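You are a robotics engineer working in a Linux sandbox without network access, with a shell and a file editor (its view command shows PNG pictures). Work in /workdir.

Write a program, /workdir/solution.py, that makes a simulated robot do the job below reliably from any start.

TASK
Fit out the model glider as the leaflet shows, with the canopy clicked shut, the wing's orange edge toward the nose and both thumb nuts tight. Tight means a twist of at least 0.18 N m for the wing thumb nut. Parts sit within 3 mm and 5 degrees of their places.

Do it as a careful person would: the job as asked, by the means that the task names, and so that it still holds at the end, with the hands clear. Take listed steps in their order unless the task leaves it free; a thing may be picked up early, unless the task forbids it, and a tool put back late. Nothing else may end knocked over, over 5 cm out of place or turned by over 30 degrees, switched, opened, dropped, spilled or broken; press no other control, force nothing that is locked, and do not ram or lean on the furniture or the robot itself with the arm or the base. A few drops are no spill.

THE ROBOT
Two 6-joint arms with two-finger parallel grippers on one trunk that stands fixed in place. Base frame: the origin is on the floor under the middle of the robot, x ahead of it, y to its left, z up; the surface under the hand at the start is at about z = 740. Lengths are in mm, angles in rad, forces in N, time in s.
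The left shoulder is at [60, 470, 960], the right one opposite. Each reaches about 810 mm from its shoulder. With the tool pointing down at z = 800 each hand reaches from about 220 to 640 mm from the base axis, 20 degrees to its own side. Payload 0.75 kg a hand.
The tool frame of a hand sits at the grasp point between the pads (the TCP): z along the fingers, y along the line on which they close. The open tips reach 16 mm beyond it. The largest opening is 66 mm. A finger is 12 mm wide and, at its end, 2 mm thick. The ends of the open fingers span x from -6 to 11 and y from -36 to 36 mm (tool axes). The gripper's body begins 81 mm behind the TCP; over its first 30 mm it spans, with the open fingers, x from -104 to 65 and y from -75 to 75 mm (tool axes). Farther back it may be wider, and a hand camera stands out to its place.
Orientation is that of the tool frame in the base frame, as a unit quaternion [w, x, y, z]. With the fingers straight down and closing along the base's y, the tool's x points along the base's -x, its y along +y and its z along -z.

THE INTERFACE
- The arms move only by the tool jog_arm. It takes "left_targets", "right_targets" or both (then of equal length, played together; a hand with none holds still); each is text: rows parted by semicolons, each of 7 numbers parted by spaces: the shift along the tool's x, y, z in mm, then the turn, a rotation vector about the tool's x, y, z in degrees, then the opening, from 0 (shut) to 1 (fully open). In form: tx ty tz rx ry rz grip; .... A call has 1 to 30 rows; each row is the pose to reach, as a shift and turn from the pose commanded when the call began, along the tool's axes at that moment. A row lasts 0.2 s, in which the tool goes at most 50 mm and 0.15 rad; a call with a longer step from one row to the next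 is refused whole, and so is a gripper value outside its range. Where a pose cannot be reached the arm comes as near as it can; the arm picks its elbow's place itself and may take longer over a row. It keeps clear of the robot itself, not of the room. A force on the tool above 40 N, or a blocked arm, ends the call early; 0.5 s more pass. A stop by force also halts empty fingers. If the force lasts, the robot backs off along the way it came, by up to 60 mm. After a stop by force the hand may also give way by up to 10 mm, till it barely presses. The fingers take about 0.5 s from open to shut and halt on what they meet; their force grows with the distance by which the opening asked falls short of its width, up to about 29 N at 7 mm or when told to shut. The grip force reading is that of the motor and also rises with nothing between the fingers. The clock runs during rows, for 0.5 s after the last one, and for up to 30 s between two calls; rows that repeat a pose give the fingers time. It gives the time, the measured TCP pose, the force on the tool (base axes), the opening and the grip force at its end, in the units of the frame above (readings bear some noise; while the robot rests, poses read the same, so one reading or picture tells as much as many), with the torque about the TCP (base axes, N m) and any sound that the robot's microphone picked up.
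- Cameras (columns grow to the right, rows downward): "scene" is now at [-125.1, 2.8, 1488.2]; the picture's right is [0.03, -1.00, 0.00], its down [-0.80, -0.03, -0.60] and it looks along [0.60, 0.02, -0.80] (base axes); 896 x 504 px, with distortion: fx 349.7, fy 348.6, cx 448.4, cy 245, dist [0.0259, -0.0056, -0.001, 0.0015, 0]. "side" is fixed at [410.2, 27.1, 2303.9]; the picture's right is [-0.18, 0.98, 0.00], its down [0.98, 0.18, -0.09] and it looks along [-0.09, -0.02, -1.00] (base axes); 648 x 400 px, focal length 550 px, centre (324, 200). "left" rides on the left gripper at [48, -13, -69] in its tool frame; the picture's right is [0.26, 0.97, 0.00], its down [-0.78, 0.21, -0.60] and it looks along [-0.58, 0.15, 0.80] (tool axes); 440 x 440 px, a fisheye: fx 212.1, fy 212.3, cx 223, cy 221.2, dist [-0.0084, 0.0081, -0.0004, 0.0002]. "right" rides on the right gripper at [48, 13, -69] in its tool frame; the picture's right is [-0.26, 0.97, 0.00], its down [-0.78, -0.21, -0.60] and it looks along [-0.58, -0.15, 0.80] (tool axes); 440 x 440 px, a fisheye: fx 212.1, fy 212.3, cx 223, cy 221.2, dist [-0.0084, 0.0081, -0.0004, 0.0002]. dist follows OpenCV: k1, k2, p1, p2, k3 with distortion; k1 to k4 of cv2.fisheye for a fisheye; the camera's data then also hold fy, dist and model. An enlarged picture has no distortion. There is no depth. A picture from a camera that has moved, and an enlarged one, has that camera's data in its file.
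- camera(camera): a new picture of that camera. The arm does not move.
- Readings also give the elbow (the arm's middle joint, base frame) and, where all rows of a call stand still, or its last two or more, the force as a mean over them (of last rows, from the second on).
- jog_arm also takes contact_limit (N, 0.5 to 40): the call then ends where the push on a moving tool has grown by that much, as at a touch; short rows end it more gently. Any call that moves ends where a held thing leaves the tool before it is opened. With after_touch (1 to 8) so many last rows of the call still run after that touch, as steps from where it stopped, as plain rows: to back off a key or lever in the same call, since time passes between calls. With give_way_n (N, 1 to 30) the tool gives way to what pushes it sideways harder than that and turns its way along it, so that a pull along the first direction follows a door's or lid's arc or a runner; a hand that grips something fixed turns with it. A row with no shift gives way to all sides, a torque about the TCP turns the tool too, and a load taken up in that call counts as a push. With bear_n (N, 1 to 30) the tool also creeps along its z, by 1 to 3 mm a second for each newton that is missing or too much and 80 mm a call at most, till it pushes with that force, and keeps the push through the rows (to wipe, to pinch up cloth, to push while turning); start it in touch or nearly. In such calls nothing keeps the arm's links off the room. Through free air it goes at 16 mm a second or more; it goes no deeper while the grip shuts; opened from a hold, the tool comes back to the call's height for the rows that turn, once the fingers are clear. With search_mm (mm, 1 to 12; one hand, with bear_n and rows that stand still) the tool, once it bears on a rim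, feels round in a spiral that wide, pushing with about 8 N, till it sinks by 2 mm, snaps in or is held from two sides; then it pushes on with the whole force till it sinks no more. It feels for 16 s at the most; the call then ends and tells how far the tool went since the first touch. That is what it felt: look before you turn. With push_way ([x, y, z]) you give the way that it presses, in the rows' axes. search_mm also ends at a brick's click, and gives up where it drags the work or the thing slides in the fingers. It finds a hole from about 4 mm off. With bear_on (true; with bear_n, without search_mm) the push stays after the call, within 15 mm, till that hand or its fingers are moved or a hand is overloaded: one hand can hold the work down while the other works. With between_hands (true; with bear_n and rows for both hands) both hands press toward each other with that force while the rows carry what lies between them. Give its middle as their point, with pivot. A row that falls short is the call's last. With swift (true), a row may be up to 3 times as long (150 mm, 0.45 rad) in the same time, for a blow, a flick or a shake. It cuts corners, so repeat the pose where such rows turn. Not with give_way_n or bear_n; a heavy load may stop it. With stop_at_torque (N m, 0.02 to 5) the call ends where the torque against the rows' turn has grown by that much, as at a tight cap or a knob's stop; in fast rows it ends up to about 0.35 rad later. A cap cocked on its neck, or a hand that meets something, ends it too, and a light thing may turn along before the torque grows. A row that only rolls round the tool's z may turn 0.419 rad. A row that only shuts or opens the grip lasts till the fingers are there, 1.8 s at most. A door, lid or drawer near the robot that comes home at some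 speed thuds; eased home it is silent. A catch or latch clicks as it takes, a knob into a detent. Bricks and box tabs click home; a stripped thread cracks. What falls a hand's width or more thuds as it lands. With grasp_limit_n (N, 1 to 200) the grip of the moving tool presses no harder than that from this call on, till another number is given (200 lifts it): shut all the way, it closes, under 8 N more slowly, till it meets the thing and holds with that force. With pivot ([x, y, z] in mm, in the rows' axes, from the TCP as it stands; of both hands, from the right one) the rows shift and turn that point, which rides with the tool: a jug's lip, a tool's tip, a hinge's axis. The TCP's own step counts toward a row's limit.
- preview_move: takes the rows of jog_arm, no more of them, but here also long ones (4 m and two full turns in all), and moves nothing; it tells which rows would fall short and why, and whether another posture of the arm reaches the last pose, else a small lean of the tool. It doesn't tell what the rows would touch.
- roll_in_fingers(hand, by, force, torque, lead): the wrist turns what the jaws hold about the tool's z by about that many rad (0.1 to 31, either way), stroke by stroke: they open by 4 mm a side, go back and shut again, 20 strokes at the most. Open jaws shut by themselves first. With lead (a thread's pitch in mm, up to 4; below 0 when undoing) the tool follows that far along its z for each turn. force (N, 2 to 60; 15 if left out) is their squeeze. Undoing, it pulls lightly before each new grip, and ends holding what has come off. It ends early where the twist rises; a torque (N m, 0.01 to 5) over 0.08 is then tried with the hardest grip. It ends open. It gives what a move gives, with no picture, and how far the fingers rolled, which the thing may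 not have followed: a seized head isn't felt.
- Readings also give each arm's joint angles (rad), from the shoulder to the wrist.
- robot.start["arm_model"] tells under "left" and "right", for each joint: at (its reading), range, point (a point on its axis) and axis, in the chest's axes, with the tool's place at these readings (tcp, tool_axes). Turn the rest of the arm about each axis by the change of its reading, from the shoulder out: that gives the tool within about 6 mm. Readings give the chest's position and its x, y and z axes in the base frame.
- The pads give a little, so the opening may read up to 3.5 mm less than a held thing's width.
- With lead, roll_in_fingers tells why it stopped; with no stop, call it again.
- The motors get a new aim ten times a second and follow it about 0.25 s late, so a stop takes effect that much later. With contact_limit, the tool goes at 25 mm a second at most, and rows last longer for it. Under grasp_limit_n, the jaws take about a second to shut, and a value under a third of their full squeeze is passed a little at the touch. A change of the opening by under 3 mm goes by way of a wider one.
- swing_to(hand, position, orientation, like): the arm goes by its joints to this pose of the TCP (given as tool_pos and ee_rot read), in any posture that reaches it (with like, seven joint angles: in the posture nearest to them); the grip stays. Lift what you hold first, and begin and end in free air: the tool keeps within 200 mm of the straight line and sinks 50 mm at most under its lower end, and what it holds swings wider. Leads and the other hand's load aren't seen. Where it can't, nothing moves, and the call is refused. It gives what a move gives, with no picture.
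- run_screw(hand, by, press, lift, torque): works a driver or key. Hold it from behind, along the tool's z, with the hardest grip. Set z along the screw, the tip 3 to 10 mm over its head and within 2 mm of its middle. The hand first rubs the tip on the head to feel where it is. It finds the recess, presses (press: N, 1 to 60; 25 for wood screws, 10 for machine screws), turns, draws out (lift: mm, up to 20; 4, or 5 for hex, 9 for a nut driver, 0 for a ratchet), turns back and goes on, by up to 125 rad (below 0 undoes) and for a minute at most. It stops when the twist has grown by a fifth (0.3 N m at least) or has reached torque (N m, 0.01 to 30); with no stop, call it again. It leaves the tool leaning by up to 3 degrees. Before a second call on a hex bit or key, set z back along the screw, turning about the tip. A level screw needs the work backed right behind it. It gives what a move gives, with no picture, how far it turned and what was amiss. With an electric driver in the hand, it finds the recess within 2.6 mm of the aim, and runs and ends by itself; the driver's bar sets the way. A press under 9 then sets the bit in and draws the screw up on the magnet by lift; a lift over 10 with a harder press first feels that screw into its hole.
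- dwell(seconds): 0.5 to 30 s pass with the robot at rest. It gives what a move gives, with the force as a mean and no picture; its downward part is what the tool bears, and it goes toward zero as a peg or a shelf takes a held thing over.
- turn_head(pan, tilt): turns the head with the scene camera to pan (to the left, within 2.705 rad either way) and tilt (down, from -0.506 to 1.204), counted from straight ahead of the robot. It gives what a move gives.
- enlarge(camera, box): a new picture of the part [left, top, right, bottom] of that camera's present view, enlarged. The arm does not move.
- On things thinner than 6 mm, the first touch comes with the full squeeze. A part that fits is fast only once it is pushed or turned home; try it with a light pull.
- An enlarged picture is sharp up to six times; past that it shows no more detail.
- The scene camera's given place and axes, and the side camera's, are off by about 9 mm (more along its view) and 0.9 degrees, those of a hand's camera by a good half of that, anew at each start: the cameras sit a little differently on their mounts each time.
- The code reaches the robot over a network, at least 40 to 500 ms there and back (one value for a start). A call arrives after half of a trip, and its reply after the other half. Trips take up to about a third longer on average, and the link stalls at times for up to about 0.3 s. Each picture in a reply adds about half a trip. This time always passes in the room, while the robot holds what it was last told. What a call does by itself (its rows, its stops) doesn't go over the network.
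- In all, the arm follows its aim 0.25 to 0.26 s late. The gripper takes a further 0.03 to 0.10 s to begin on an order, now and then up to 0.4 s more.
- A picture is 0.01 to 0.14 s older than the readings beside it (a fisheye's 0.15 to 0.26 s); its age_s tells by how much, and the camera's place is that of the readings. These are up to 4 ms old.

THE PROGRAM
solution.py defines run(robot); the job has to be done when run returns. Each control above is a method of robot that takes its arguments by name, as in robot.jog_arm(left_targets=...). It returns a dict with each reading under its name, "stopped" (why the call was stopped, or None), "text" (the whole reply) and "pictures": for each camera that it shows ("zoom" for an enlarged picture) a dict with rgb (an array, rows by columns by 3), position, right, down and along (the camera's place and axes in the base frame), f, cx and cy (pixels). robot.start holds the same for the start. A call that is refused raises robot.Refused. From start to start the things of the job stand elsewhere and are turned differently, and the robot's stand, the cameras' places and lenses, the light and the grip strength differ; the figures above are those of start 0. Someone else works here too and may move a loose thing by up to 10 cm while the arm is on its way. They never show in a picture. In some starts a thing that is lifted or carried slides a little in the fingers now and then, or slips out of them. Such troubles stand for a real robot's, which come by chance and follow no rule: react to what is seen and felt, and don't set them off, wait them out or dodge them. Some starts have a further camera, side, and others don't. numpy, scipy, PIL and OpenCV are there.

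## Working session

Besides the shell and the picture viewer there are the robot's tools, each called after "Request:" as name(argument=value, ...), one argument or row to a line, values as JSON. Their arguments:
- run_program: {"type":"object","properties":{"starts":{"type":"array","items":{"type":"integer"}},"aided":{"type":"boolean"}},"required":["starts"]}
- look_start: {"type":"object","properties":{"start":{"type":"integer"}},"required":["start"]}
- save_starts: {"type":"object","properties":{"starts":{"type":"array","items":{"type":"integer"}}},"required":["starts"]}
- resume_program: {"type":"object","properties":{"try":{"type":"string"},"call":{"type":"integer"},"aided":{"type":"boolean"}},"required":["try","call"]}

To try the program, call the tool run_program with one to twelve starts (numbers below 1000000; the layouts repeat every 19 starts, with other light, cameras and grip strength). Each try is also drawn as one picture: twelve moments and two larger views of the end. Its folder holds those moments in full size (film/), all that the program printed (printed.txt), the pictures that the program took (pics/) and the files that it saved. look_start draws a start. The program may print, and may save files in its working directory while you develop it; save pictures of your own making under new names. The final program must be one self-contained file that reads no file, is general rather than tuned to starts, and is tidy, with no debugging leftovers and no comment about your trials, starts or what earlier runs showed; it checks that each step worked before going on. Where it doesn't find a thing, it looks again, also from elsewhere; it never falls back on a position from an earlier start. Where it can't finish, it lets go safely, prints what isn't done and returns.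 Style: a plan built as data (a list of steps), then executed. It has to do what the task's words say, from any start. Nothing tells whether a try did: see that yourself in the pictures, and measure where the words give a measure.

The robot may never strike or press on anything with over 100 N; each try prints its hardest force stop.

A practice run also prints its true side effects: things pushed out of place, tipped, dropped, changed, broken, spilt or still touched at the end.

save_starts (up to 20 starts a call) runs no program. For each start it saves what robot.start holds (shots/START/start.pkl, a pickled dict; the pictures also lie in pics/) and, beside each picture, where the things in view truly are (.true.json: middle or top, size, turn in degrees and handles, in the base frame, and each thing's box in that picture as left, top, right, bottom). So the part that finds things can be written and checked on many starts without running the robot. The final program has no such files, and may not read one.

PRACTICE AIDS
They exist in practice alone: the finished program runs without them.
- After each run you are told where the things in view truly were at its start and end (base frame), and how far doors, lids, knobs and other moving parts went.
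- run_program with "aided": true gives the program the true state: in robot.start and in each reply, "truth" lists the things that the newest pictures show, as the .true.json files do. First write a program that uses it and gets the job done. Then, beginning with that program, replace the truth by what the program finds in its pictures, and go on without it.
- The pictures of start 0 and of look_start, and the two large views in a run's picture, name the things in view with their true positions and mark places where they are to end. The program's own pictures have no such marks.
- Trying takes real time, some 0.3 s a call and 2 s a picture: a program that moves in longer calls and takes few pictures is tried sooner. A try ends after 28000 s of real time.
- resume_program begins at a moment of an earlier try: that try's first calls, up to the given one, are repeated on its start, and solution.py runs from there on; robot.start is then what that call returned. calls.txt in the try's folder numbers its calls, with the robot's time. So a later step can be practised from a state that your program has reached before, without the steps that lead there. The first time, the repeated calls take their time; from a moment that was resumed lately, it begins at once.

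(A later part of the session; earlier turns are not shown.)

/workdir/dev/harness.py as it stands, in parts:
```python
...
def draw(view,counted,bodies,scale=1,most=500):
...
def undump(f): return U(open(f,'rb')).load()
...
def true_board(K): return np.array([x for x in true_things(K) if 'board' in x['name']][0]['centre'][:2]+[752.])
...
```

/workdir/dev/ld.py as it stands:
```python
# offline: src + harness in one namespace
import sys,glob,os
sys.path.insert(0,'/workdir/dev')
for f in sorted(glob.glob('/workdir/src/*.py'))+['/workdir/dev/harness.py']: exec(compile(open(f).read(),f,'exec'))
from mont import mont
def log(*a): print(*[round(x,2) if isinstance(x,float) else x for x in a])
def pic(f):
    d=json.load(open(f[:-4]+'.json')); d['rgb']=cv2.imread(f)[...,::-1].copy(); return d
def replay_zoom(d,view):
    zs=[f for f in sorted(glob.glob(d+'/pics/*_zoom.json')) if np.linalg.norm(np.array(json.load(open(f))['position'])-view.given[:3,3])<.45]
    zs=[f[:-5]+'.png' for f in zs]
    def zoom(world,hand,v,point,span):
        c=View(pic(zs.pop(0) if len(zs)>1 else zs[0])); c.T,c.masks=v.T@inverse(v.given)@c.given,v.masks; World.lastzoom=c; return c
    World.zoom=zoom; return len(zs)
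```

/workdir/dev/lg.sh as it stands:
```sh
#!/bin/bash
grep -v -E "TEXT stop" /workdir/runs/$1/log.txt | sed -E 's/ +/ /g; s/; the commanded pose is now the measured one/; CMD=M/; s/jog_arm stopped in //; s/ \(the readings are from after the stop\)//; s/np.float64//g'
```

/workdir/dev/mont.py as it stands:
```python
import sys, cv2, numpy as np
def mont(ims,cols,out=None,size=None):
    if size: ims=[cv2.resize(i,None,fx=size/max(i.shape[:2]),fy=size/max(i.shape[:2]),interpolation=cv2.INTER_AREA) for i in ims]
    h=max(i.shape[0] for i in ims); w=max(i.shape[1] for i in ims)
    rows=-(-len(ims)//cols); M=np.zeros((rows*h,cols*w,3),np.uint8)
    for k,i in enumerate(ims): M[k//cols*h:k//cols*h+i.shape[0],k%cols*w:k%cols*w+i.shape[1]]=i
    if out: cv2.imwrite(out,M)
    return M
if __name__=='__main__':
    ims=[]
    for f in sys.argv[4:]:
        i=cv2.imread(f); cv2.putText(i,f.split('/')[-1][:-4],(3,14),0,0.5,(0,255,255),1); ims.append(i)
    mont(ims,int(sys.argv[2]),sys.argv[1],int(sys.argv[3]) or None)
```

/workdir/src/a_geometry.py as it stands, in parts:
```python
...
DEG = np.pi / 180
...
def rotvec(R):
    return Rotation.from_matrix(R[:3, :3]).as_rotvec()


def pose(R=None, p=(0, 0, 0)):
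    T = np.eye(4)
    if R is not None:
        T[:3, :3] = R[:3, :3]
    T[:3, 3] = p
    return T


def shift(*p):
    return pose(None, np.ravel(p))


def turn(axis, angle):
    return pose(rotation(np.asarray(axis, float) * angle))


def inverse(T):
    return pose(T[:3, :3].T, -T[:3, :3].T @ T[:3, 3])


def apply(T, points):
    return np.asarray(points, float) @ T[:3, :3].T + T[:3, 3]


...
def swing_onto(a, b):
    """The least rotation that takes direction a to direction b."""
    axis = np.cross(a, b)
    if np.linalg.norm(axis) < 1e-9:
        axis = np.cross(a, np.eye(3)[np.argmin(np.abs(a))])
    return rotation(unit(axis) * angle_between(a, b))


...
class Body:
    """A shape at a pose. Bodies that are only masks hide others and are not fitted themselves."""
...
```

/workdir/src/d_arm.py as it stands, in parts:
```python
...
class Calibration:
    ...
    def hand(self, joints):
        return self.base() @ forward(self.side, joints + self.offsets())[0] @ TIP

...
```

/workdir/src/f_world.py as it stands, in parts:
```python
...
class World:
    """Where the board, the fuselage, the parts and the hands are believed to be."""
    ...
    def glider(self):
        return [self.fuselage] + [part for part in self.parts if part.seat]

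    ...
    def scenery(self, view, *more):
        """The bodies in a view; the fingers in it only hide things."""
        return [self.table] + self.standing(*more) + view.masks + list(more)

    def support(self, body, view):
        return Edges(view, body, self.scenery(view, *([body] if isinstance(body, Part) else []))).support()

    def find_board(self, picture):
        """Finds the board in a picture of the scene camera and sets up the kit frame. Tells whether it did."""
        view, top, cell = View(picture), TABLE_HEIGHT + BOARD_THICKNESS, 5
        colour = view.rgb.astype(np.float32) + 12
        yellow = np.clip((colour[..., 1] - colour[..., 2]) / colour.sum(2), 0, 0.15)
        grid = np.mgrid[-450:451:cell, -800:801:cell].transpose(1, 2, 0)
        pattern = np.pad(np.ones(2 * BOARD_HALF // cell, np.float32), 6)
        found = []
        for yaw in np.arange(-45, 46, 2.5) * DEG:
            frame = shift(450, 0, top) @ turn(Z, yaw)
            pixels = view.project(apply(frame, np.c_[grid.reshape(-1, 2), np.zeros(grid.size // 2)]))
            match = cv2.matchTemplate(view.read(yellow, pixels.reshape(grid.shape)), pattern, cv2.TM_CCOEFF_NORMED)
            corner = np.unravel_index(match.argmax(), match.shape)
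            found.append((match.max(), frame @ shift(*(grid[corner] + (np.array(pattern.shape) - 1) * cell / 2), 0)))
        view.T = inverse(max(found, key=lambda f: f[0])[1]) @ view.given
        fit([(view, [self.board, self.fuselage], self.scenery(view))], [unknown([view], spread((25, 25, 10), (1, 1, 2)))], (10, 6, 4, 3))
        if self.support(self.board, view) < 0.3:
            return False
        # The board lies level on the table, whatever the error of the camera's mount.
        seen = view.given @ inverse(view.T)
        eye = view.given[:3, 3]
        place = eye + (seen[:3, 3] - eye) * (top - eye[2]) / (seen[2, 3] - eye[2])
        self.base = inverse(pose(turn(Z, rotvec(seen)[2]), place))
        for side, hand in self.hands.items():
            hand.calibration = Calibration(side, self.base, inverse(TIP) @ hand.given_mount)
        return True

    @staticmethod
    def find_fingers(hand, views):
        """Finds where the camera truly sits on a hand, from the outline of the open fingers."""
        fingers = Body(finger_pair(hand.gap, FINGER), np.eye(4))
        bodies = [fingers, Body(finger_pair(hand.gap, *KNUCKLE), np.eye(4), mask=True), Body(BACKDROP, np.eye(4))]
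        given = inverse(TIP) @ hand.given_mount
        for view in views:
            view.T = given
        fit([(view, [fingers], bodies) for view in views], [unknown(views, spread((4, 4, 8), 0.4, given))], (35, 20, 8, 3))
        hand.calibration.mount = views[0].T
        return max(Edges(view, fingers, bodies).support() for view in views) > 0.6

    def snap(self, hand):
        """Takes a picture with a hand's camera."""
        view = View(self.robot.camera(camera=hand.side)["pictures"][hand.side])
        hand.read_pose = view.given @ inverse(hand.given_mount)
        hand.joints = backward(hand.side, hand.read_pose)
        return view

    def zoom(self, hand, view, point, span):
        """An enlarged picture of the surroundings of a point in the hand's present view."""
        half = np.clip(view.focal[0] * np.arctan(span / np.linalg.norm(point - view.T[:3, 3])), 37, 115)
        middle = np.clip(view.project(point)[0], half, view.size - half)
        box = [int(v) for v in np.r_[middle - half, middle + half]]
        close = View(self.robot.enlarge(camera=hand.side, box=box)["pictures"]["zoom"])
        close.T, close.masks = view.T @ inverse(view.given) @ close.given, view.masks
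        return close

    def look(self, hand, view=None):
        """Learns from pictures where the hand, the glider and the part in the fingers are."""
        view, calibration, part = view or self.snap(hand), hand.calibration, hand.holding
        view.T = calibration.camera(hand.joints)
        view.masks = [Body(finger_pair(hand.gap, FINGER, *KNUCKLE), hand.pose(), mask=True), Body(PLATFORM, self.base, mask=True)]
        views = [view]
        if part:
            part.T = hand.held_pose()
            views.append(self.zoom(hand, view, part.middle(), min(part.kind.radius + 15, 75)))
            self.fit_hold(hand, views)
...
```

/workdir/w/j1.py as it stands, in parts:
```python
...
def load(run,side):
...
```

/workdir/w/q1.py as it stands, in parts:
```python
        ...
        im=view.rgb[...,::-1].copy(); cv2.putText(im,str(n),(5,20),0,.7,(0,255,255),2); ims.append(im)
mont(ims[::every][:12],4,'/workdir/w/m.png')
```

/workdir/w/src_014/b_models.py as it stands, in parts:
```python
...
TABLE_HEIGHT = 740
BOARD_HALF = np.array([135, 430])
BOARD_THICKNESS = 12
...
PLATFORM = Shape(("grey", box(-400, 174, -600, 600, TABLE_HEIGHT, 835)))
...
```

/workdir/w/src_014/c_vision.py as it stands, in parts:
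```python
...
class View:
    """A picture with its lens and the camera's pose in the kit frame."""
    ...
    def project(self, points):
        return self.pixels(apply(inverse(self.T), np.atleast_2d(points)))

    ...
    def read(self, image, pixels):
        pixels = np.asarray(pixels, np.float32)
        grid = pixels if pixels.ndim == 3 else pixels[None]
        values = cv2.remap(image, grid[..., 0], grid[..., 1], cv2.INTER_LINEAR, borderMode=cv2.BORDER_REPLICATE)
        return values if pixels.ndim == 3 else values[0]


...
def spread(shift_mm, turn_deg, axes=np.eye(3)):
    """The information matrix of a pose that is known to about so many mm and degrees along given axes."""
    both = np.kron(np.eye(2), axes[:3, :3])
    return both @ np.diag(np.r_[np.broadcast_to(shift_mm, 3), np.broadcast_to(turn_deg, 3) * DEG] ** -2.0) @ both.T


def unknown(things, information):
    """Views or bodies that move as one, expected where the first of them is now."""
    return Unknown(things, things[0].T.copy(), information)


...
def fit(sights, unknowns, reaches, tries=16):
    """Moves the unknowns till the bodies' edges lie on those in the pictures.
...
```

Request:
save_starts(
  starts=[120,121,122,123,124,125,126,127,128,129,130,131,132,133,134,135,136,137,138,53],
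)

```text
shots/120: start.pkl, pics/000_scene.true.json, pics/000_right.true.json, pics/000_left.true.json, pics/000_side.true.json
shots/121: start.pkl, pics/000_scene.true.json, pics/000_right.true.json, pics/000_left.true.json, pics/000_side.true.json
shots/122: start.pkl, pics/000_scene.true.json, pics/000_right.true.json, pics/000_left.true.json, pics/000_side.true.json
shots/123: start.pkl, pics/000_scene.true.json, pics/000_right.true.json, pics/000_left.true.json, pics/000_side.true.json
shots/124: start.pkl, pics/000_scene.true.json, pics/000_right.true.json, pics/000_left.true.json, pics/000_side.true.json
shots/125: start.pkl, pics/000_scene.true.json, pics/000_right.true.json, pics/000_left.true.json, pics/000_side.true.json
shots/126: start.pkl, pics/000_scene.true.json, pics/000_right.true.json, pics/000_left.true.json, pics/000_side.true.json
shots/127: start.pkl, pics/000_scene.true.json, pics/000_right.true.json, pics/000_left.true.json, pics/000_side.true.json
shots/128: start.pkl, pics/000_scene.true.json, pics/000_right.true.json, pics/000_left.true.json, pics/000_side.true.json
shots/129: start.pkl, pics/000_scene.true.json, pics/000_right.true.json, pics/000_left.true.json, pics/000_side.true.json
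shots/130: start.pkl, pics/000_scene.true.json, pics/000_right.true.json, pics/000_left.true.json, pics/000_side.true.json
shots/131: start.pkl, pics/000_scene.true.json, pics/000_right.true.json, pics/000_left.true.json, pics/000_side.true.json
shots/132: start.pkl, pics/000_scene.true.json, pics/000_right.true.json, pics/000_left.true.json, pics/000_side.true.json
shots/133: start.pkl, pics/000_scene.true.json, pics/000_right.true.json, pics/000_left.true.json, pics/000_side.true.json
shots/134: start.pkl, pics/000_scene.true.json, pics/000_right.true.json, pics/000_left.true.json, pics/000_side.true.json
shots/135: start.pkl, pics/000_scene.true.json, pics/000_right.true.json, pics/000_left.true.json, pics/000_side.true.json
shots/136: start.pkl, pics/000_scene.true.json, pics/000_right.true.json, pics/000_left.true.json, pics/000_side.true.json
shots/137: start.pkl, pics/000_scene.true.json, pics/000_right.true.json, pics/000_left.true.json, pics/000_side.true.json
shots/138: start.pkl, pics/000_scene.true.json, pics/000_right.true.json, pics/000_left.true.json, pics/000_side.true.json
shots/53: start.pkl, pics/000_scene.true.json, pics/000_right.true.json, pics/000_left.true.json, pics/000_side.true.json
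```

```bash
cd /workdir; cp -r src w/src_014b; python3 - <<'E'
import re
s=open('src/f_world.py').read()
a=s.index('    def find_board(self, picture):'); b=s.index('        # The board lies level on the table')
new='''    @staticmethod
    def guess_board(view):
        """Poses in the base frame at which the board would best account for the colour of wood in a view."""
        cell, guesses = 5, []
        colour = view.rgb.astype(np.float32) + 12
        yellow = np.clip((colour[..., 1] - colour[..., 2]) / colour.sum(2), 0, 0.12)
        grid = np.mgrid[-500:501:cell, -850:851:cell].transpose(1, 2, 0)
        pattern = np.pad(np.ones(2 * BOARD_HALF // cell, np.float32), 12)
        for yaw in np.arange(-45, 46, 2.5) * DEG:
            frame = shift(450, 0, TABLE_HEIGHT + BOARD_THICKNESS) @ turn(Z, yaw)
            pixels = view.project(apply(frame, np.c_[grid.reshape(-1, 2), np.zeros(grid.size // 2)]))
            # Closing fills the gaps that the things on the board leave in its colour.
            wood = cv2.morphologyEx(view.read(yellow, pixels.reshape(grid.shape)), cv2.MORPH_CLOSE, np.ones((25, 9)))
            match = cv2.matchTemplate(wood, pattern, cv2.TM_CCOEFF_NORMED)
            corner = np.unravel_index(match.argmax(), match.shape)
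            guesses.append((match.max(), frame @ shift(*(grid[corner] + (np.array(pattern.shape) - 1) * cell / 2), 0)))
        best = max(guesses, key=lambda g: g[0])[1]
        return [best @ shift(0, along, 0) for along in (0, 25, -25, 50, -50, 80, -80)]

    def find_board(self, picture):
        """Finds the board in a picture of the scene camera and sets up the kit frame. Tells whether it did."""
        view, top, results = View(picture), TABLE_HEIGHT + BOARD_THICKNESS, []
        for guess in self.guess_board(view):
            view.T = inverse(guess) @ view.given
            fit([(view, [self.board, self.fuselage], self.scenery(view))], [unknown([view], spread((25, 25, 10), (1, 1, 2)))], (10, 6, 4, 3))
            results.append((self.support(self.board, view), view.T))
        support, view.T = max(results, key=lambda r: r[0])
        if support < 0.36:
            return False
'''
open('src/f_world.py','w').write(s[:a]+new+s[b:])
E
cat > w/q2.py <<'E'
exec(open('/workdir/dev/ld.py').read())
class R:
    def __init__(s,st): s.start=st
_sup=World.support; S=[]
def sup(w,b,v):
    r=_sup(w,b,v); S.append(r); return r
World.support=sup
for K in sorted(int(d) for d in os.listdir('/workdir/shots')):
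    st=pickle.load(open(f'/workdir/shots/{K}/start.pkl','rb')); S.clear()
    w=World(R(st)); t=time.time(); ok=w.find_board(st['pictures']['scene'])
    g=w.guess_board(View(st['pictures']['scene']))[0]
    print(K,ok,np.round(S,2),'guess',(g[:3,3]-true_board(K))[:2].round(),'err',ok and (inverse(w.base)[:3,3]-true_board(K))[:2].round(),ok and round(rotvec(w.base)[2]/DEG,1))
E
python3 w/q2.py
```

```text
0 True [0.57 0.57 0.57 0.36 0.34 0.33 0.34] guess [-12. -18.] err [ -3. -19.] 0.3
1 True [0.57 0.57 0.57 0.39 0.38 0.32 0.32] guess [-8. -8.] err [-1. -9.] 0.4
2 True [0.42 0.42 0.42 0.32 0.41 0.37 0.39] guess [ -4. -14.] err [ -3. -12.] 0.1
3 True [0.54 0.54 0.54 0.34 0.37 0.3  0.33] guess [ -2. -12.] err [  3. -16.] 0.6
4 True [0.61 0.4  0.61 0.33 0.38 0.33 0.32] guess [20. -6.] err [ 29. -17.] 0.8
5 True [0.57 0.36 0.57 0.36 0.37 0.31 0.31] guess [-28.  -8.] err [-23.  -8.] -0.0
6 True [0.59 0.39 0.59 0.33 0.38 0.28 0.35] guess [ -5. -10.] err [ -1. -24.] 1.1
7 True [0.63 0.63 0.62 0.38 0.39 0.34 0.34] guess [  2. -12.] err [ 13. -15.] 0.3
8 True [0.6  0.38 0.6  0.38 0.37 0.31 0.33] guess [2. 2.] err [6. 2.] -0.5
9 True [0.58 0.58 0.58 0.33 0.35 0.3  0.3 ] guess [-12.  28.] err [-9. 22.] -0.9
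10 True [0.6  0.6  0.6  0.33 0.38 0.32 0.32] guess [-4.  2.] err [3. 1.] -0.8
11 True [0.59 0.59 0.37 0.38 0.37 0.35 0.32] guess [-2. -2.] err [4. 4.] -0.0
12 True [0.45 0.48 0.44 0.4  0.44 0.37 0.4 ] guess [12.  2.] err [18. 11.] -0.1
13 True [0.59 0.59 0.59 0.41 0.39 0.34 0.33] guess [-12.  -8.] err [-7. -2.] -0.3
14 False [0.1  0.1  0.1  0.05 0.1  0.06 0.11] guess [-142.   -8.] err False False
15 True [0.59 0.38 0.59 0.36 0.37 0.32 0.31] guess [-8. 28.] err [ 0. 13.] -0.2
16 True [0.59 0.37 0.59 0.38 0.35 0.3  0.28] guess [-12.   2.] err [-7. -6.] 0.8
17 True [0.61 0.4  0.61 0.33 0.38 0.29 0.32] guess [ 8. 28.] err [12. 17.] -0.5
18 True [0.44 0.44 0.25 0.24 0.24 0.2  0.24] guess [-3. -7.] err [-15.   2.] -0.8
53 True [0.57 0.35 0.57 0.32 0.37 0.29 0.29] guess [ 2. 18.] err [12.  1.] -0.1
100 True [0.52 0.33 0.52 0.28 0.32 0.27 0.26] guess [-12.  12.] err [-7.  7.] -0.2
101 True [0.59 0.39 0.59 0.32 0.38 0.31 0.36] guess [-22.   2.] err [-18.  -8.] -0.8
102 True [0.6  0.41 0.6  0.34 0.38 0.34 0.35] guess [-18.  22.] err [-14.  15.] -0.1
103 True [0.55 0.37 0.55 0.35 0.33 0.31 0.3 ] guess [ 8. -2.] err [15. -7.] 0.6
104 True [0.56 0.56 0.56 0.31 0.33 0.31 0.29] guess [12.  8.] err [23.  7.] -0.2
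105 True [0.6  0.38 0.6  0.35 0.36 0.31 0.33] guess [-11.  11.] err [-4.  5.] 0.3
106 True [0.58 0.58 0.58 0.38 0.36 0.34 0.35] guess [  8. -22.] err [ 13. -17.] 0.6
107 True [0.46 0.46 0.45 0.41 0.41 0.39 0.41] guess [18.  2.] err [20. 19.] 0.1
108 True [0.61 0.61 0.6  0.39 0.4  0.36 0.35] guess [-2.  8.] err [1. 9.] -0.6
109 True [0.57 0.57 0.57 0.35 0.36 0.33 0.32] guess [-12.   8.] err [-5.  3.] 0.4
110 True [0.61 0.41 0.61 0.36 0.38 0.32 0.31] guess [8. 8.] err [16. -5.] -0.3
111 True [0.62 0.39 0.62 0.33 0.37 0.31 0.32] guess [-48.   8.] err [-41.   0.] -0.8
112 True [0.59 0.39 0.6  0.32 0.36 0.28 0.35] guess [-15.  -5.] err [ -6. -13.] 1.0
113 True [0.44 0.45 0.44 0.38 0.25 0.36 0.2 ] guess [-2. -8.] err [-7. -7.] 0.3
114 True [0.61 0.61 0.4  0.41 0.38 0.36 0.35] guess [-12. -18.] err [ -8. -14.] 0.2
115 True [0.56 0.56 0.57 0.3  0.35 0.3  0.3 ] guess [-8. -2.] err [ 0. -2.] -0.7
116 True [0.45 0.45 0.26 0.25 0.25 0.36 0.38] guess [-24.   2.] err [-22.   6.] 0.1
117 True [0.52 0.33 0.53 0.28 0.33 0.26 0.29] guess [-37.  -1.] err [-25.  -6.] 0.8
118 True [0.59 0.39 0.59 0.34 0.38 0.31 0.32] guess [-22.  22.] err [-18.  14.] -0.4
119 True [0.52 0.52 0.52 0.32 0.32 0.27 0.27] guess [-28.  12.] err [-24.  11.] -0.7
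120 True [0.59 0.39 0.59 0.31 0.58 0.28 0.36] guess [-12.  22.] err [-5.  2.] -0.2
121 True [0.56 0.38 0.35 0.33 0.35 0.3  0.32] guess [-18.   8.] err [-10.   7.] -0.4
122 True [0.59 0.6  0.58 0.38 0.38 0.34 0.35] guess [  2. -12.] err [  8. -14.] -0.3
123 True [0.52 0.52 0.52 0.32 0.3  0.27 0.29] guess [  2. -22.] err [ 10. -21.] 0.3
124 True [0.62 0.39 0.38 0.35 0.39 0.32 0.33] guess [-8. 12.] err [-1. 12.] -0.6
125 True [0.6  0.38 0.6  0.36 0.39 0.31 0.35] guess [-12.   2.] err [-13.  -5.] 0.5
126 True [0.45 0.45 0.25 0.24 0.25 0.36 0.38] guess [-12.   8.] err [-19.   9.] 0.2
127 True [0.59 0.59 0.39 0.33 0.39 0.28 0.33] guess [  0. -10.] err [ 5. -9.] 1.2
128 True [0.54 0.54 0.54 0.32 0.35 0.29 0.29] guess [-2. -8.] err [  2. -11.] 0.1
129 True [0.58 0.38 0.58 0.36 0.36 0.32 0.32] guess [-12. -18.] err [ -8. -18.] 0.5
130 True [0.61 0.61 0.61 0.4  0.38 0.32 0.31] guess [-8. -2.] err [-4. -2.] -0.5
131 True [0.61 0.4  0.61 0.33 0.38 0.29 0.38] guess [-14.  15.] err [-9.  6.] 0.8
132 True [0.44 0.44 0.44 0.39 0.23 0.36 0.39] guess [32.  8.] err [26.  5.] -0.4
133 True [0.6  0.4  0.61 0.36 0.39 0.32 0.33] guess [12. 22.] err [23. 13.] -1.0
134 True [0.54 0.54 0.54 0.35 0.35 0.29 0.31] guess [1. 4.] err [14.  4.] -1.0
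135 True [0.4  0.37 0.4  0.37 0.3  0.34 0.4 ] guess [16. 12.] err [19.  4.] -0.4
136 True [0.51 0.51 0.51 0.31 0.33 0.25 0.3 ] guess [2. 8.] err [11.  5.] -0.7
137 True [0.6  0.6  0.6  0.38 0.4  0.32 0.35] guess [-12.   2.] err [-7. -1.] -0.4
138 True [0.54 0.54 0.54 0.32 0.36 0.3  0.33] guess [-2. -2.] err [ 5. -6.] 0.4
```

```bash
cd /workdir; python3 - <<'E'
s=open('src/f_world.py').read()
a=s.index('    @staticmethod\n    def guess_board'); b=s.index('        for side, hand in self.hands.items():\n            hand.calibration')
new='''    @staticmethod
    def guess_board(view, gaps):
        """The pose in the base frame at which the board best accounts for the colour of wood, with gaps of some size filled."""
        cell, guesses = 5, []
        colour = view.rgb.astype(np.float32) + 12
        yellow = np.clip((colour[..., 1] - colour[..., 2]) / colour.sum(2), 0, 0.12)
        grid = np.mgrid[-500:501:cell, -850:851:cell].transpose(1, 2, 0)
        pattern = np.pad(np.ones(2 * BOARD_HALF // cell, np.float32), 12)
        for yaw in np.arange(-45, 46, 2.5) * DEG:
            frame = shift(450, 0, TABLE_HEIGHT + BOARD_THICKNESS) @ turn(Z, yaw)
            pixels = view.project(apply(frame, np.c_[grid.reshape(-1, 2), np.zeros(grid.size // 2)]))
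            wood = cv2.morphologyEx(view.read(yellow, pixels.reshape(grid.shape)), cv2.MORPH_CLOSE, np.ones((gaps // cell + 1, 1)))
            match = cv2.matchTemplate(wood, pattern, cv2.TM_CCOEFF_NORMED)
            corner = np.unravel_index(match.argmax(), match.shape)
            guesses.append((match.max(), frame @ shift(*(grid[corner] + (np.array(pattern.shape) - 1) * cell / 2), 0)))
        return max(guesses, key=lambda g: g[0])[1]

    def find_board(self, picture):
        """Finds the board in a picture of the scene camera and sets up the kit frame. Tells whether it did."""
        view, top, results = View(picture), TABLE_HEIGHT + BOARD_THICKNESS, []
        for guess in [self.guess_board(view, gaps) @ shift(0, along, 0) for gaps in (0, 60, 120) for along in (0, -25, 25)]:
            view.T, view.masks = inverse(guess) @ guess_camera(view), [Body(PLATFORM, inverse(guess), mask=True)]
            kit = [self.board, self.fuselage]
            fit([(view, kit, self.scenery(view))], [unknown([view] + view.masks, spread((25, 25, 10), (1, 1, 2)))], (10, 6, 4, 3))
            results.append((np.mean([self.support(body, view) for body in kit]), view.T))
        support, view.T = max(results, key=lambda r: r[0])
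        if support < 0.36:
            return False
        # The board lies level on the table, whatever the error of the camera's mount.
        seen = view.given @ inverse(view.T)
        eye = view.given[:3, 3]
        self.raw=seen,eye
        place = eye + (seen[:3, 3] - eye) * (top - eye[2]) / (seen[2, 3] - eye[2])
        self.base = inverse(pose(turn(Z, rotvec(seen)[2]), place))
'''.replace('guess_camera(view)','view.given').replace("for guess in [self.guess_board(view, gaps) @ shift(0, along, 0) for gaps in (0, 60, 120) for along in (0, -25, 25)]:",
"for guess in [T @ shift(0, along, 0) for T in [self.guess_board(view, gaps) for gaps in (0, 60, 120)] for along in (0, -25, 25)]:")
open('src/f_world.py','w').write(s[:a]+new+s[b:])
E
cat > w/q2.py <<'E'
exec(open('/workdir/dev/ld.py').read())
class R:
    def __init__(s,st): s.start=st
_sup=World.support; S=[]
def sup(w,b,v):
    r=_sup(w,b,v); S.append(r); return r
World.support=sup; E=[]
for K in sorted(int(d) for d in os.listdir('/workdir/shots')):
    st=pickle.load(open(f'/workdir/shots/{K}/start.pkl','rb')); S.clear()
    w=World(R(st)); t=time.time(); ok=w.find_board(st['pictures']['scene'])
    seen,eye=w.raw; v=swing_onto(seen[:3,2],Z)@(seen[:3,3]-eye); p2=eye+v*(752-eye[2])/v[2]; p3=eye+v
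    e=[(p-true_board(K))[:2] for p in (inverse(w.base)[:3,3],p2,p3,seen[:3,3])]; E.append(np.ravel(e))
    m=np.reshape(S,(-1,2)).mean(1)
    if m.max()<.52 or K in (14,53) or np.abs(e).max()>25: print(K,ok,np.round(m,2),'err',np.round(e).ravel(),'%.1fs'%(time.time()-t))
print(np.sqrt(np.mean(np.square(E),0)),np.abs(E).max(0))
E
python3 w/q2.py
```

```text
4 True [0.64 0.36 0.64 0.64 0.64 0.38 0.64 0.64 0.39] err [ 29. -17.  15. -16.  13. -16.  22. -16.] 3.4s
5 True [0.6  0.6  0.34 0.6  0.6  0.34 0.6  0.6  0.34] err [-23.  -8.  -7.  -1. -17.  -1. -26.  -8.] 3.4s
14 True [0.52 0.51 0.52 0.52 0.51 0.52 0.17 0.14 0.15] err [-3. -9. -1. -7.  3. -7.  2. -9.] 3.0s
53 True [0.61 0.61 0.35 0.61 0.61 0.35 0.61 0.61 0.35] err [ 12.   1.  -0.  -3. -12.  -2.  -4.   2.] 2.8s
111 True [0.64 0.64 0.64 0.64 0.64 0.37 0.64 0.64 0.37] err [-41.   0. -18.   3. -17.   3. -32.   1.] 2.8s
117 True [0.55 0.56 0.55 0.55 0.56 0.55 0.55 0.55 0.55] err [-25.  -6. -15. -11. -14. -11. -20.  -7.] 3.0s
132 True [0.55 0.55 0.3  0.55 0.54 0.55 0.55 0.54 0.55] err [26.  5. 23. 13. 15. 13. 17.  6.] 3.1s
135 True [0.5 0.5 0.5 0.5 0.5 0.5 0.5 0.5 0.5] err [19.  4. 10.  3.  6.  3. 12.  5.] 2.7s
[13.82 10.57  7.32  7.81  7.29  7.75 10.91 10.48] [40.95 23.89 23.01 21.57 17.14 21.6  32.46 23.91]
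```

```bash
cd /workdir; python3 - <<'E'
s=open('src/f_world.py').read()
s=s.replace('''        seen = view.given @ inverse(view.T)
        eye = view.given[:3, 3]
        self.raw=seen,eye
        place = eye + (seen[:3, 3] - eye) * (top - eye[2]) / (seen[2, 3] - eye[2])
        self.base = inverse(pose(turn(Z, rotvec(seen)[2]), place))
''','''        seen, eye = view.given @ inverse(view.T), view.given[:3, 3]
        place = eye + swing_onto(seen[:3, 2], Z) @ (seen[:3, 3] - eye)
        self.base = inverse(pose(turn(Z, rotvec(seen)[2]), (*place[:2], TABLE_HEIGHT + BOARD_THICKNESS)))
''').replace("view, top, results = View(picture), TABLE_HEIGHT + BOARD_THICKNESS, []","view, kit, results = View(picture), [self.board, self.fuselage], []").replace("            kit = [self.board, self.fuselage]\n","").replace("if support < 0.36:","if support < 0.42:")
open('src/f_world.py','w').write(s)
E
dev/lg.sh 014_start40 | awk -F'[][ ]' '$2>=24 && $2<=260' | grep -v -E "creep|see [lr]" | cut -c1-170 | head -120
```

```text
[25 50] recognise logger [-93.2 471 -12] 0.79 [-90.2 463.2 0.1] up[-.00 -.00 1.00]
[26 50] recognise sensor [-98 387.1 0] 0.17 [-84 381 8.5] up[.00 1.00 -.00]
[26 50] recognise sensor [-88.7 411.7 0] 0.19 [-83.7 405.7 12.5] up[.94 .07 .33]
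[27 50] recognise sensor [156 147.4 -12] 0.17 [148 167.9 -3.5] up[.00 1.00 .00]
[31 67] recognise nut [-16.7 -488.7 -12] 0.66 [-17.9 -476.3 -4.5] up[-.00 .00 1.00]
[32 67] recognise nut [-107.1 -453.2 -12] 0.47 [-107.3 -441.8 -2.1] up[.84 -.10 .53]
[33 67] recognise sensor [186.7 -288.5 -12] 0.6 [169.2 -285.2 6] up[.00 -.00 1.00]
[36 78] recognise sensor [103.9 -482.8 -12] 0.58 [87.6 -474.4 6] up[-.00 -.00 1.00]
[36 78] FOUND ballast tilt 0 [-2.9 0.1 0] tilt 0
[36 78] FOUND battery tilt 90 [-2.1 0.3 0] tilt 90
[36 78] FOUND logger tilt 0 [-4.2 -0.8 0.1] tilt 0
[36 78] FOUND sensor tilt 0 [1.2 0.8 0] tilt 0
[36 78] FOUND sensor tilt 0 [3.6 0.6 0] tilt 0
[36 78] FOUND canopy tilt 0 [21.7 -0.2 -0.1] tilt 0
[36 78] FOUND nut tilt 0 [3.1 -1.3 0.5] tilt 0
[36 78] FOUND nut tilt 58 [1.7 -3.8 -2.1] tilt 58
[36 78] ===== put the ballast in its pocket
[36 78] plan_route ballast 0.3 left z [.00 -.00 -1.00] w 24 stage None
[40 86] confirm ballast True [52.3 412.4 12.2] up[-.00 -.00 1.00] 0.72
[46 94] grip 0.0 23.3 [52.3 412.8 13.2]
[47 96] pick_up ballast True gap 23.3 [-0.5 0.1 -6.8]
[50 100] look [-3.8 -0.4 25.8] rot [0.8 0.8 -0.4] F [-8.6 12.4 -1.5]
[54 103] look [0.1 -0.8 12.7] rot [-0.3 0.6 0.3] F [-2.8 3 0.9]
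[58 109] line_up [-0.5 1 8.5] rot [0.2 0.8 -0.2] F [-2 2.7 0.9]
[59 110] try_mouth [-0.4 -0.2 3.7] rot [0 1 0] F [0.2 0.3 3]
[61 110] look [0.2 -0.4 3.9] rot [-0.1 0.9 0.1] F [0.2 0.3 3]
[62 113] push l 3.91 [12.8 132 87.6] [0.6 -0.4 3.2]
[63 114] push l 2.0 [13.1 131.6 87.2] [-1.8 2.5 5.3]
[65 114] look [0.6 -0.5 -0.4] rot [-0.2 0.8 0.3] F [-1.8 2.5 5.3]
[66 117] push_home [0.7 -0.5 -0.7] rot [-0.3 0.9 0.4] F [0.4 -0.9 -0.5]
[67 118] grip 47.3 47.3 [13.7 131 87.4]
[69 121] grip 66.0 66.0 [12.8 132.2 130.2]
[71 121] measure_seating ballast sup 0.85 out -0.0 beside 0.3 turned 0.9
[71 121] ===== put the battery in its pocket
[71 121] plan_route battery 9.04 left z [.25 -.05 -.97] w 40 stage [94.6 171.1 13][1.00 .00 .00]
[74 128] confirm battery True [168.3 401.3 1.1] up[1.00 -.00 -.00] 0.79
[79 135] grip 0.0 38.9 [167 401 1.4]
[80 137] pick_up battery True gap 38.9 [0.4 -0.6 -5.7]
[91 150] grip 62.9 62.9 [93 160.3 13.2]
[93 154] grip 66.0 66.0 [91.6 161.6 53.3]
[93 154] set_down left
[93 154] plan_route battery 5.79 left z [-.27 -.65 -.71] w 40 stage [-50 220 0][.00 .00 1.00]
[96 162] confirm battery True [91.7 160.2 12.8] up[1.00 -.00 -.00] 0.73
[103 172] grip 0.0 38.9 [89.8 160.7 12.6]
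[104 173] pick_up battery True gap 38.9 [11.2 -6.1 -7.2]
[115 190] grip 50.9 50.9 [-49.1 218.4 13.6]
[117 193] grip 66.0 66.0 [-48.3 217.3 59.4]
[117 193] set_down left
[117 193] plan_route battery 0.35 left z [.00 -.00 -1.00] w 26 stage None
[120 197] confirm battery True [-47.5 217 13.7] up[-.01 -.00 -1.00] 0.79
[127 207] grip 0.0 25.0 [-47 215.9 15.5]
[128 208] pick_up battery True gap 25.0 [0.1 1.1 -6.6]
[131 212] look [0.1 2.7 28.8] rot [0.2 0 0.1] F [-0.4 -1.1 3.6]
[134 214] look [-1.3 -0.9 12.2] rot [0.2 -0.1 -0.2] F [1.7 -1.2 3.2]
[136 218] line_up [0.4 0.3 9.2] rot [0.7 -0.2 0] F [-6.9 11.5 -1.1]
[137 220] try_mouth [0.7 -0.2 2.2] rot [0.7 0 0.4] F [-6 9.4 0.1]
[139 220] look [-0.5 0.2 2.1] rot [0.4 -0.1 0.4] F [-6 9.4 0.1]
[140 223] push l 2.06 [10.6 92.5 92.7] [-3.4 5.2 1.7]
[141 224] push l 1.77 [10.4 92.2 91.9] [-1.3 3 2.1]
[142 225] push l 2.0 [10.5 92 90.7] [-0.1 0.1 3.1]
[144 225] look [-0.3 -0.6 -0.3] rot [0.2 -0.2 0.4] F [-0.1 0.1 3.1]
[145 228] push_home [1.6 -0.9 -0.3] rot [0.2 -0.2 0.5] F [8.5 -13 2.3]
[146 229] grip 49.0 49.0 [10.2 92.7 88.6]
[148 231] grip 66.0 66.0 [10.8 91.9 134.3]
[150 231] measure_seating battery sup 0.84 out -0.1 beside 0.1 turned 0.5
[150 231] ===== put the logger in its pocket
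[150 231] plan_route logger 0.75 left z [-.24 .09 -.97] w 26 stage None
[153 236] confirm logger True [-90.1 462.9 -0.1] up[.00 -.00 1.00] 0.76
[161 247] grip 0.0 24.7 [-89.7 463 0.6]
[162 249] pick_up logger True gap 24.7 [0.1 0.4 -6.1]
[165 254] look [-4.2 2.7 22.8] rot [0.8 0.7 -0.9] F [1.1 -2 3.4]
[169 258] look [1.3 1.8 10.2] rot [0.7 -0.5 0.4] F [-0.1 0.4 1.5]
[171 261] line_up [0.7 0.4 8.9] rot [0.5 -0.5 0.2] F [-1.7 1.7 0.7]
[173 264] push l 4.0 [10.2 57.3 88] [-2.5 2.7 2.4]
[173 264] try_mouth [-0.2 -0.9 1.2] rot [0.6 -0.3 0.2] F [-2.5 2.7 2.4]
[175 264] look [0.6 1 1.4] rot [1.7 -0.4 0.3] F [-2.5 2.7 2.4]
[176 267] push l 1.39 [10.1 57.5 87.2] [-3.5 5.2 3.3]
[177 268] push l 2.0 [10.2 57.1 87] [-1.2 0.9 6]
[179 268] look [0.6 0.4 0.6] rot [1.4 -0.5 0.4] F [-1.2 0.9 6]
[180 270] push_home [-0.3 -1 0.5] rot [1.2 -0.4 0.3] F [1.2 -3.2 1]
[181 272] grip 48.7 48.7 [11.6 56.9 87.3]
[183 274] grip 66.0 65.8 [10.7 59 129]
[185 274] measure_seating logger sup 0.81 out 1.5 beside 0.3 turned 0.7
[191 289] push r 4.0 [11.2 57.9 101.3] [-7.1 -10.7 9.8]
[191 289] press_on right [11.2 57.9 101.3] z [-.00 .00 -1.00] [-7.1 -10.7 9.8]
[194 293] grip 66.0 66.0 [10 57.1 139.9]
[196 293] measure_seating logger sup 0.78 out -0.0 beside 0.4 turned 0.9
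[196 293] ===== click the canopy shut
[196 293] plan_route canopy 0.04 left z [-.13 -.00 -.99] w 40 stage None
[200 301] confirm canopy True [-21.8 394.8 16] up[.00 -.00 1.00] 0.52
[207 310] grip 0.0 39.1 [-23 395.5 14.6]
[208 311] pick_up canopy True gap 39.1 [-1.4 1 -7.4]
[211 316] look [-3.4 -5.1 31.5] rot [3.1 -1.1 0.1] F [0.6 -0.6 1.8]
[215 321] look [1.8 -13.2 14] rot [9.8 0.8 0.1] F [-3.9 3.7 13.8]
[219 326] look [2.5 4.5 7.3] rot [-0.1 0.5 0.1] F [-6.5 9.2 8]
[223 331] look [1 2 9.2] rot [-0.2 0.4 -0.1] F [5.5 -6.7 -1.2]
[224 333] line_up [-0.7 0.2 9] rot [-0.5 0.6 -0.2] F [4.1 -6.3 -1.7]
[225 336] try_mouth [-0.9 -1 3.5] rot [-0.7 0.5 -0.4] F [-5.2 6.5 7.4]
[227 336] look [-0.1 0.4 3.5] rot [-0.6 0.5 -0.3] F [-5.2 6.5 7.4]
[228 338] push l 3.55 [10.6 112.3 92.4] [-1.9 3.5 10.5]
[229 340] push l 3.47 [11.2 111.2 92.8] [-1.2 3.1 14.4]
[230 341] push l 3.96 [11.2 111 92.4] [-1.7 4.8 18.4]
[231 343] push l 9.0 [12.3 109.2 91.6] [-6.8 11.2 24.1]
[233 343] look [0.4 -0.4 2.4] rot [0.7 -0.1 0] F [-6.8 11.2 24.1]
[234 346] push l 9.0 [14.4 105.8 90.9] [-6 11.4 29.3]
[236 346] look [0.5 -1.5 1.7] rot [2 -0.5 0.1] F [-6 11.4 29.3]
[237 349] push_home [0 -3 2.2] rot [1.8 -0.4 0.1] F [2.9 -1.6 3.2]
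[238 350] grip 63.1 63.1 [14.3 106.7 90.9]
[240 353] grip 66.0 66.0 [12.7 109 130.2]
[242 353] measure_seating canopy sup 0.82 out 2.0 beside 0.8 turned 0.8
[247 361] push l 4.0 [14.7 87.7 111.9] [2.8 -2.3 12.4]
[248 363] push l 4.0 [14.8 87.7 111.8] [-4.3 5.9 13.3]
[249 364] push l 4.0 [14.8 88 111.7] [-2.8 5 16.8]
[250 366] push l 4.0 [16.2 85.5 111.7] [-3 4.9 20.9]
[250 366] press_on left [16.2 85.5 111.7] z [.01 -.15 -.99] [-3 4.9 20.9]
[253 371] grip 66.0 66.0 [16.5 85.1 151.5]
[255 371] measure_seating canopy sup 0.91 out 2.1 beside 0.2 turned 1.8
```

```bash
cd /workdir; cat > w/sv.py <<'E'
# draws seen-pickles: python3 w/sv.py run n1 n2 ...
exec(open('/workdir/dev/ld.py').read())
run=sys.argv[1]; ims=[]
for n in sys.argv[2:]:
    w,side,view,z=undump(f'/workdir/runs/{run}/ck/seen{int(n):04d}.pkl'); h=w.hands[side]
    for v in [view]+([z] if z else []):
        if h.holding: v.masks=v.masks[:2]
        held=[h.holding] if h.holding else []
        im=draw(v,[w.board]+w.glider()+held,w.scenery(v,*held),1 if v.rgb.shape[0]>500 else 2); im=cv2.resize(im,(640,640),interpolation=cv2.INTER_AREA); cv2.putText(im,n,(5,20),0,.7,(0,255,255),2); ims.append(im)
mont(ims,3 if len(ims) in (3,5,6,9) else 2 if len(ims)<5 else 4,'/workdir/w/m.png')
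E
python3 w/sv.py 014_start40 210 214 218; python3 dev/mont.py w/m2.png 2 600 runs/014_start40/ck/0200_con_canopy.jpg $(ls runs/014_start40/ck/00*rec_canopy.jpg | head -1);  dev/lg.sh 014_start40 | awk -F'[][ ]' '$2>=196 && $2<=224' | cut -c1-170
```

```text
[196 293] measure_seating logger sup 0.78 out -0.0 beside 0.4 turned 0.9
[196 293] ===== click the canopy shut
[196 293] plan_route canopy 0.04 left z [-.13 -.00 -.99] w 40 stage None
[199 301] see l d [-0.3 0.5 -0.1 0.1 0.1 0] fus [0.2 0.1 0] sup None
[200 301] confirm canopy True [-21.8 394.8 16] up[.00 -.00 1.00] 0.52
[203 305] see l d [0.6 -0.6 0 -0.1 -0.1 0.1] fus [0.2 0.1 0] sup None
[204 306] creep l [-0.8 0.9 -1 -0.1 -0.5 0] [-1.7 1.4 1.5]
[205 308] creep l [0.2 2 -0.6 -1.2 0.1 0.5] [-5.3 1.2 2.2]
[206 308] creep l [-1.3 1.9 -0.6 -1.2 0.5 0.3] [-6.6 3.6 2]
[207 310] grip 0.0 39.1 [-23 395.5 14.6]
[208 311] pick_up canopy True gap 39.1 [-1.4 1 -7.4]
[211 316] see l d [-0.2 0 -0.5 0 0.1 0] fus [0.1 0.1 0] sup None hold [-0.5 -5.7 -0.1 3 -1.2 0.7] 0.58
[211 316] look [-3.4 -5.1 31.5] rot [3.1 -1.1 0.1] F [0.6 -0.6 1.8]
[213 321] creep l [2 -4.4 5.1 -1 0 -0.1] [-3.9 3.7 13.8]
[215 321] see l d [-0.1 0.1 -0.1 0 0 0.1] fus [0.2 0 0] sup None hold [-0.2 -11 -3.1 10.7 0.8 0.1] 0.8
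[215 321] look [1.8 -13.2 14] rot [9.8 0.8 0.1] F [-3.9 3.7 13.8]
[217 326] creep l [2.2 2.5 -4.6 0.2 0.6 0.3] [-6.5 9.2 8]
[219 326] see l d [-0.2 0.1 -0.4 0 0 0] fus [0.2 0 0] sup None hold [-0.1 0 0.5 -0.5 -0.1 -0.2] 0.83
[219 326] look [2.5 4.5 7.3] rot [-0.1 0.5 0.1] F [-6.5 9.2 8]
[221 331] creep l [0.3 0.3 -2.6 -0.3 0.6 -0.1] [5.5 -6.7 -1.2]
[223 331] see l d [0 0 -0.1 0 0 0] fus [0.2 0 0] sup None hold [0 0 0 -0.1 -0.1 0] 0.84
[223 331] look [1 2 9.2] rot [-0.2 0.4 -0.1] F [5.5 -6.7 -1.2]
[224 333] creep l [-0.5 0.3 -1.2 -0.5 0.6 -0.2] [4.1 -6.3 -1.7]
[224 333] line_up [-0.7 0.2 9] rot [-0.5 0.6 -0.2] F [4.1 -6.3 -1.7]Traceback (most recent call last):
  File "/workdir/w/sv.py", line 5, in <module>
    w,side,view,z=undump(f'/workdir/runs/{run}/ck/seen{int(n):04d}.pkl'); h=w.hands[side]
                  ~~~~~~^^^^^^^^^^^^^^^^^^^^^^^^^^^^^^^^^^^^^^^^^^^^^^^^
  File "/workdir/dev/harness.py", line 52, in undump
    def undump(f): return U(open(f,'rb')).load()
                            ~~~~^^^^^^^^
FileNotFoundError: [Errno 2] No such file or directory: '/workdir/runs/014_start40/ck/seen0210.pkl'
```

```bash
cd /workdir; python3 w/sv.py 014_start40 211 215 219; python3 dev/mont.py w/m3.png 1 1920 w/m.png w/m2.png
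```

```text
(no output)
```

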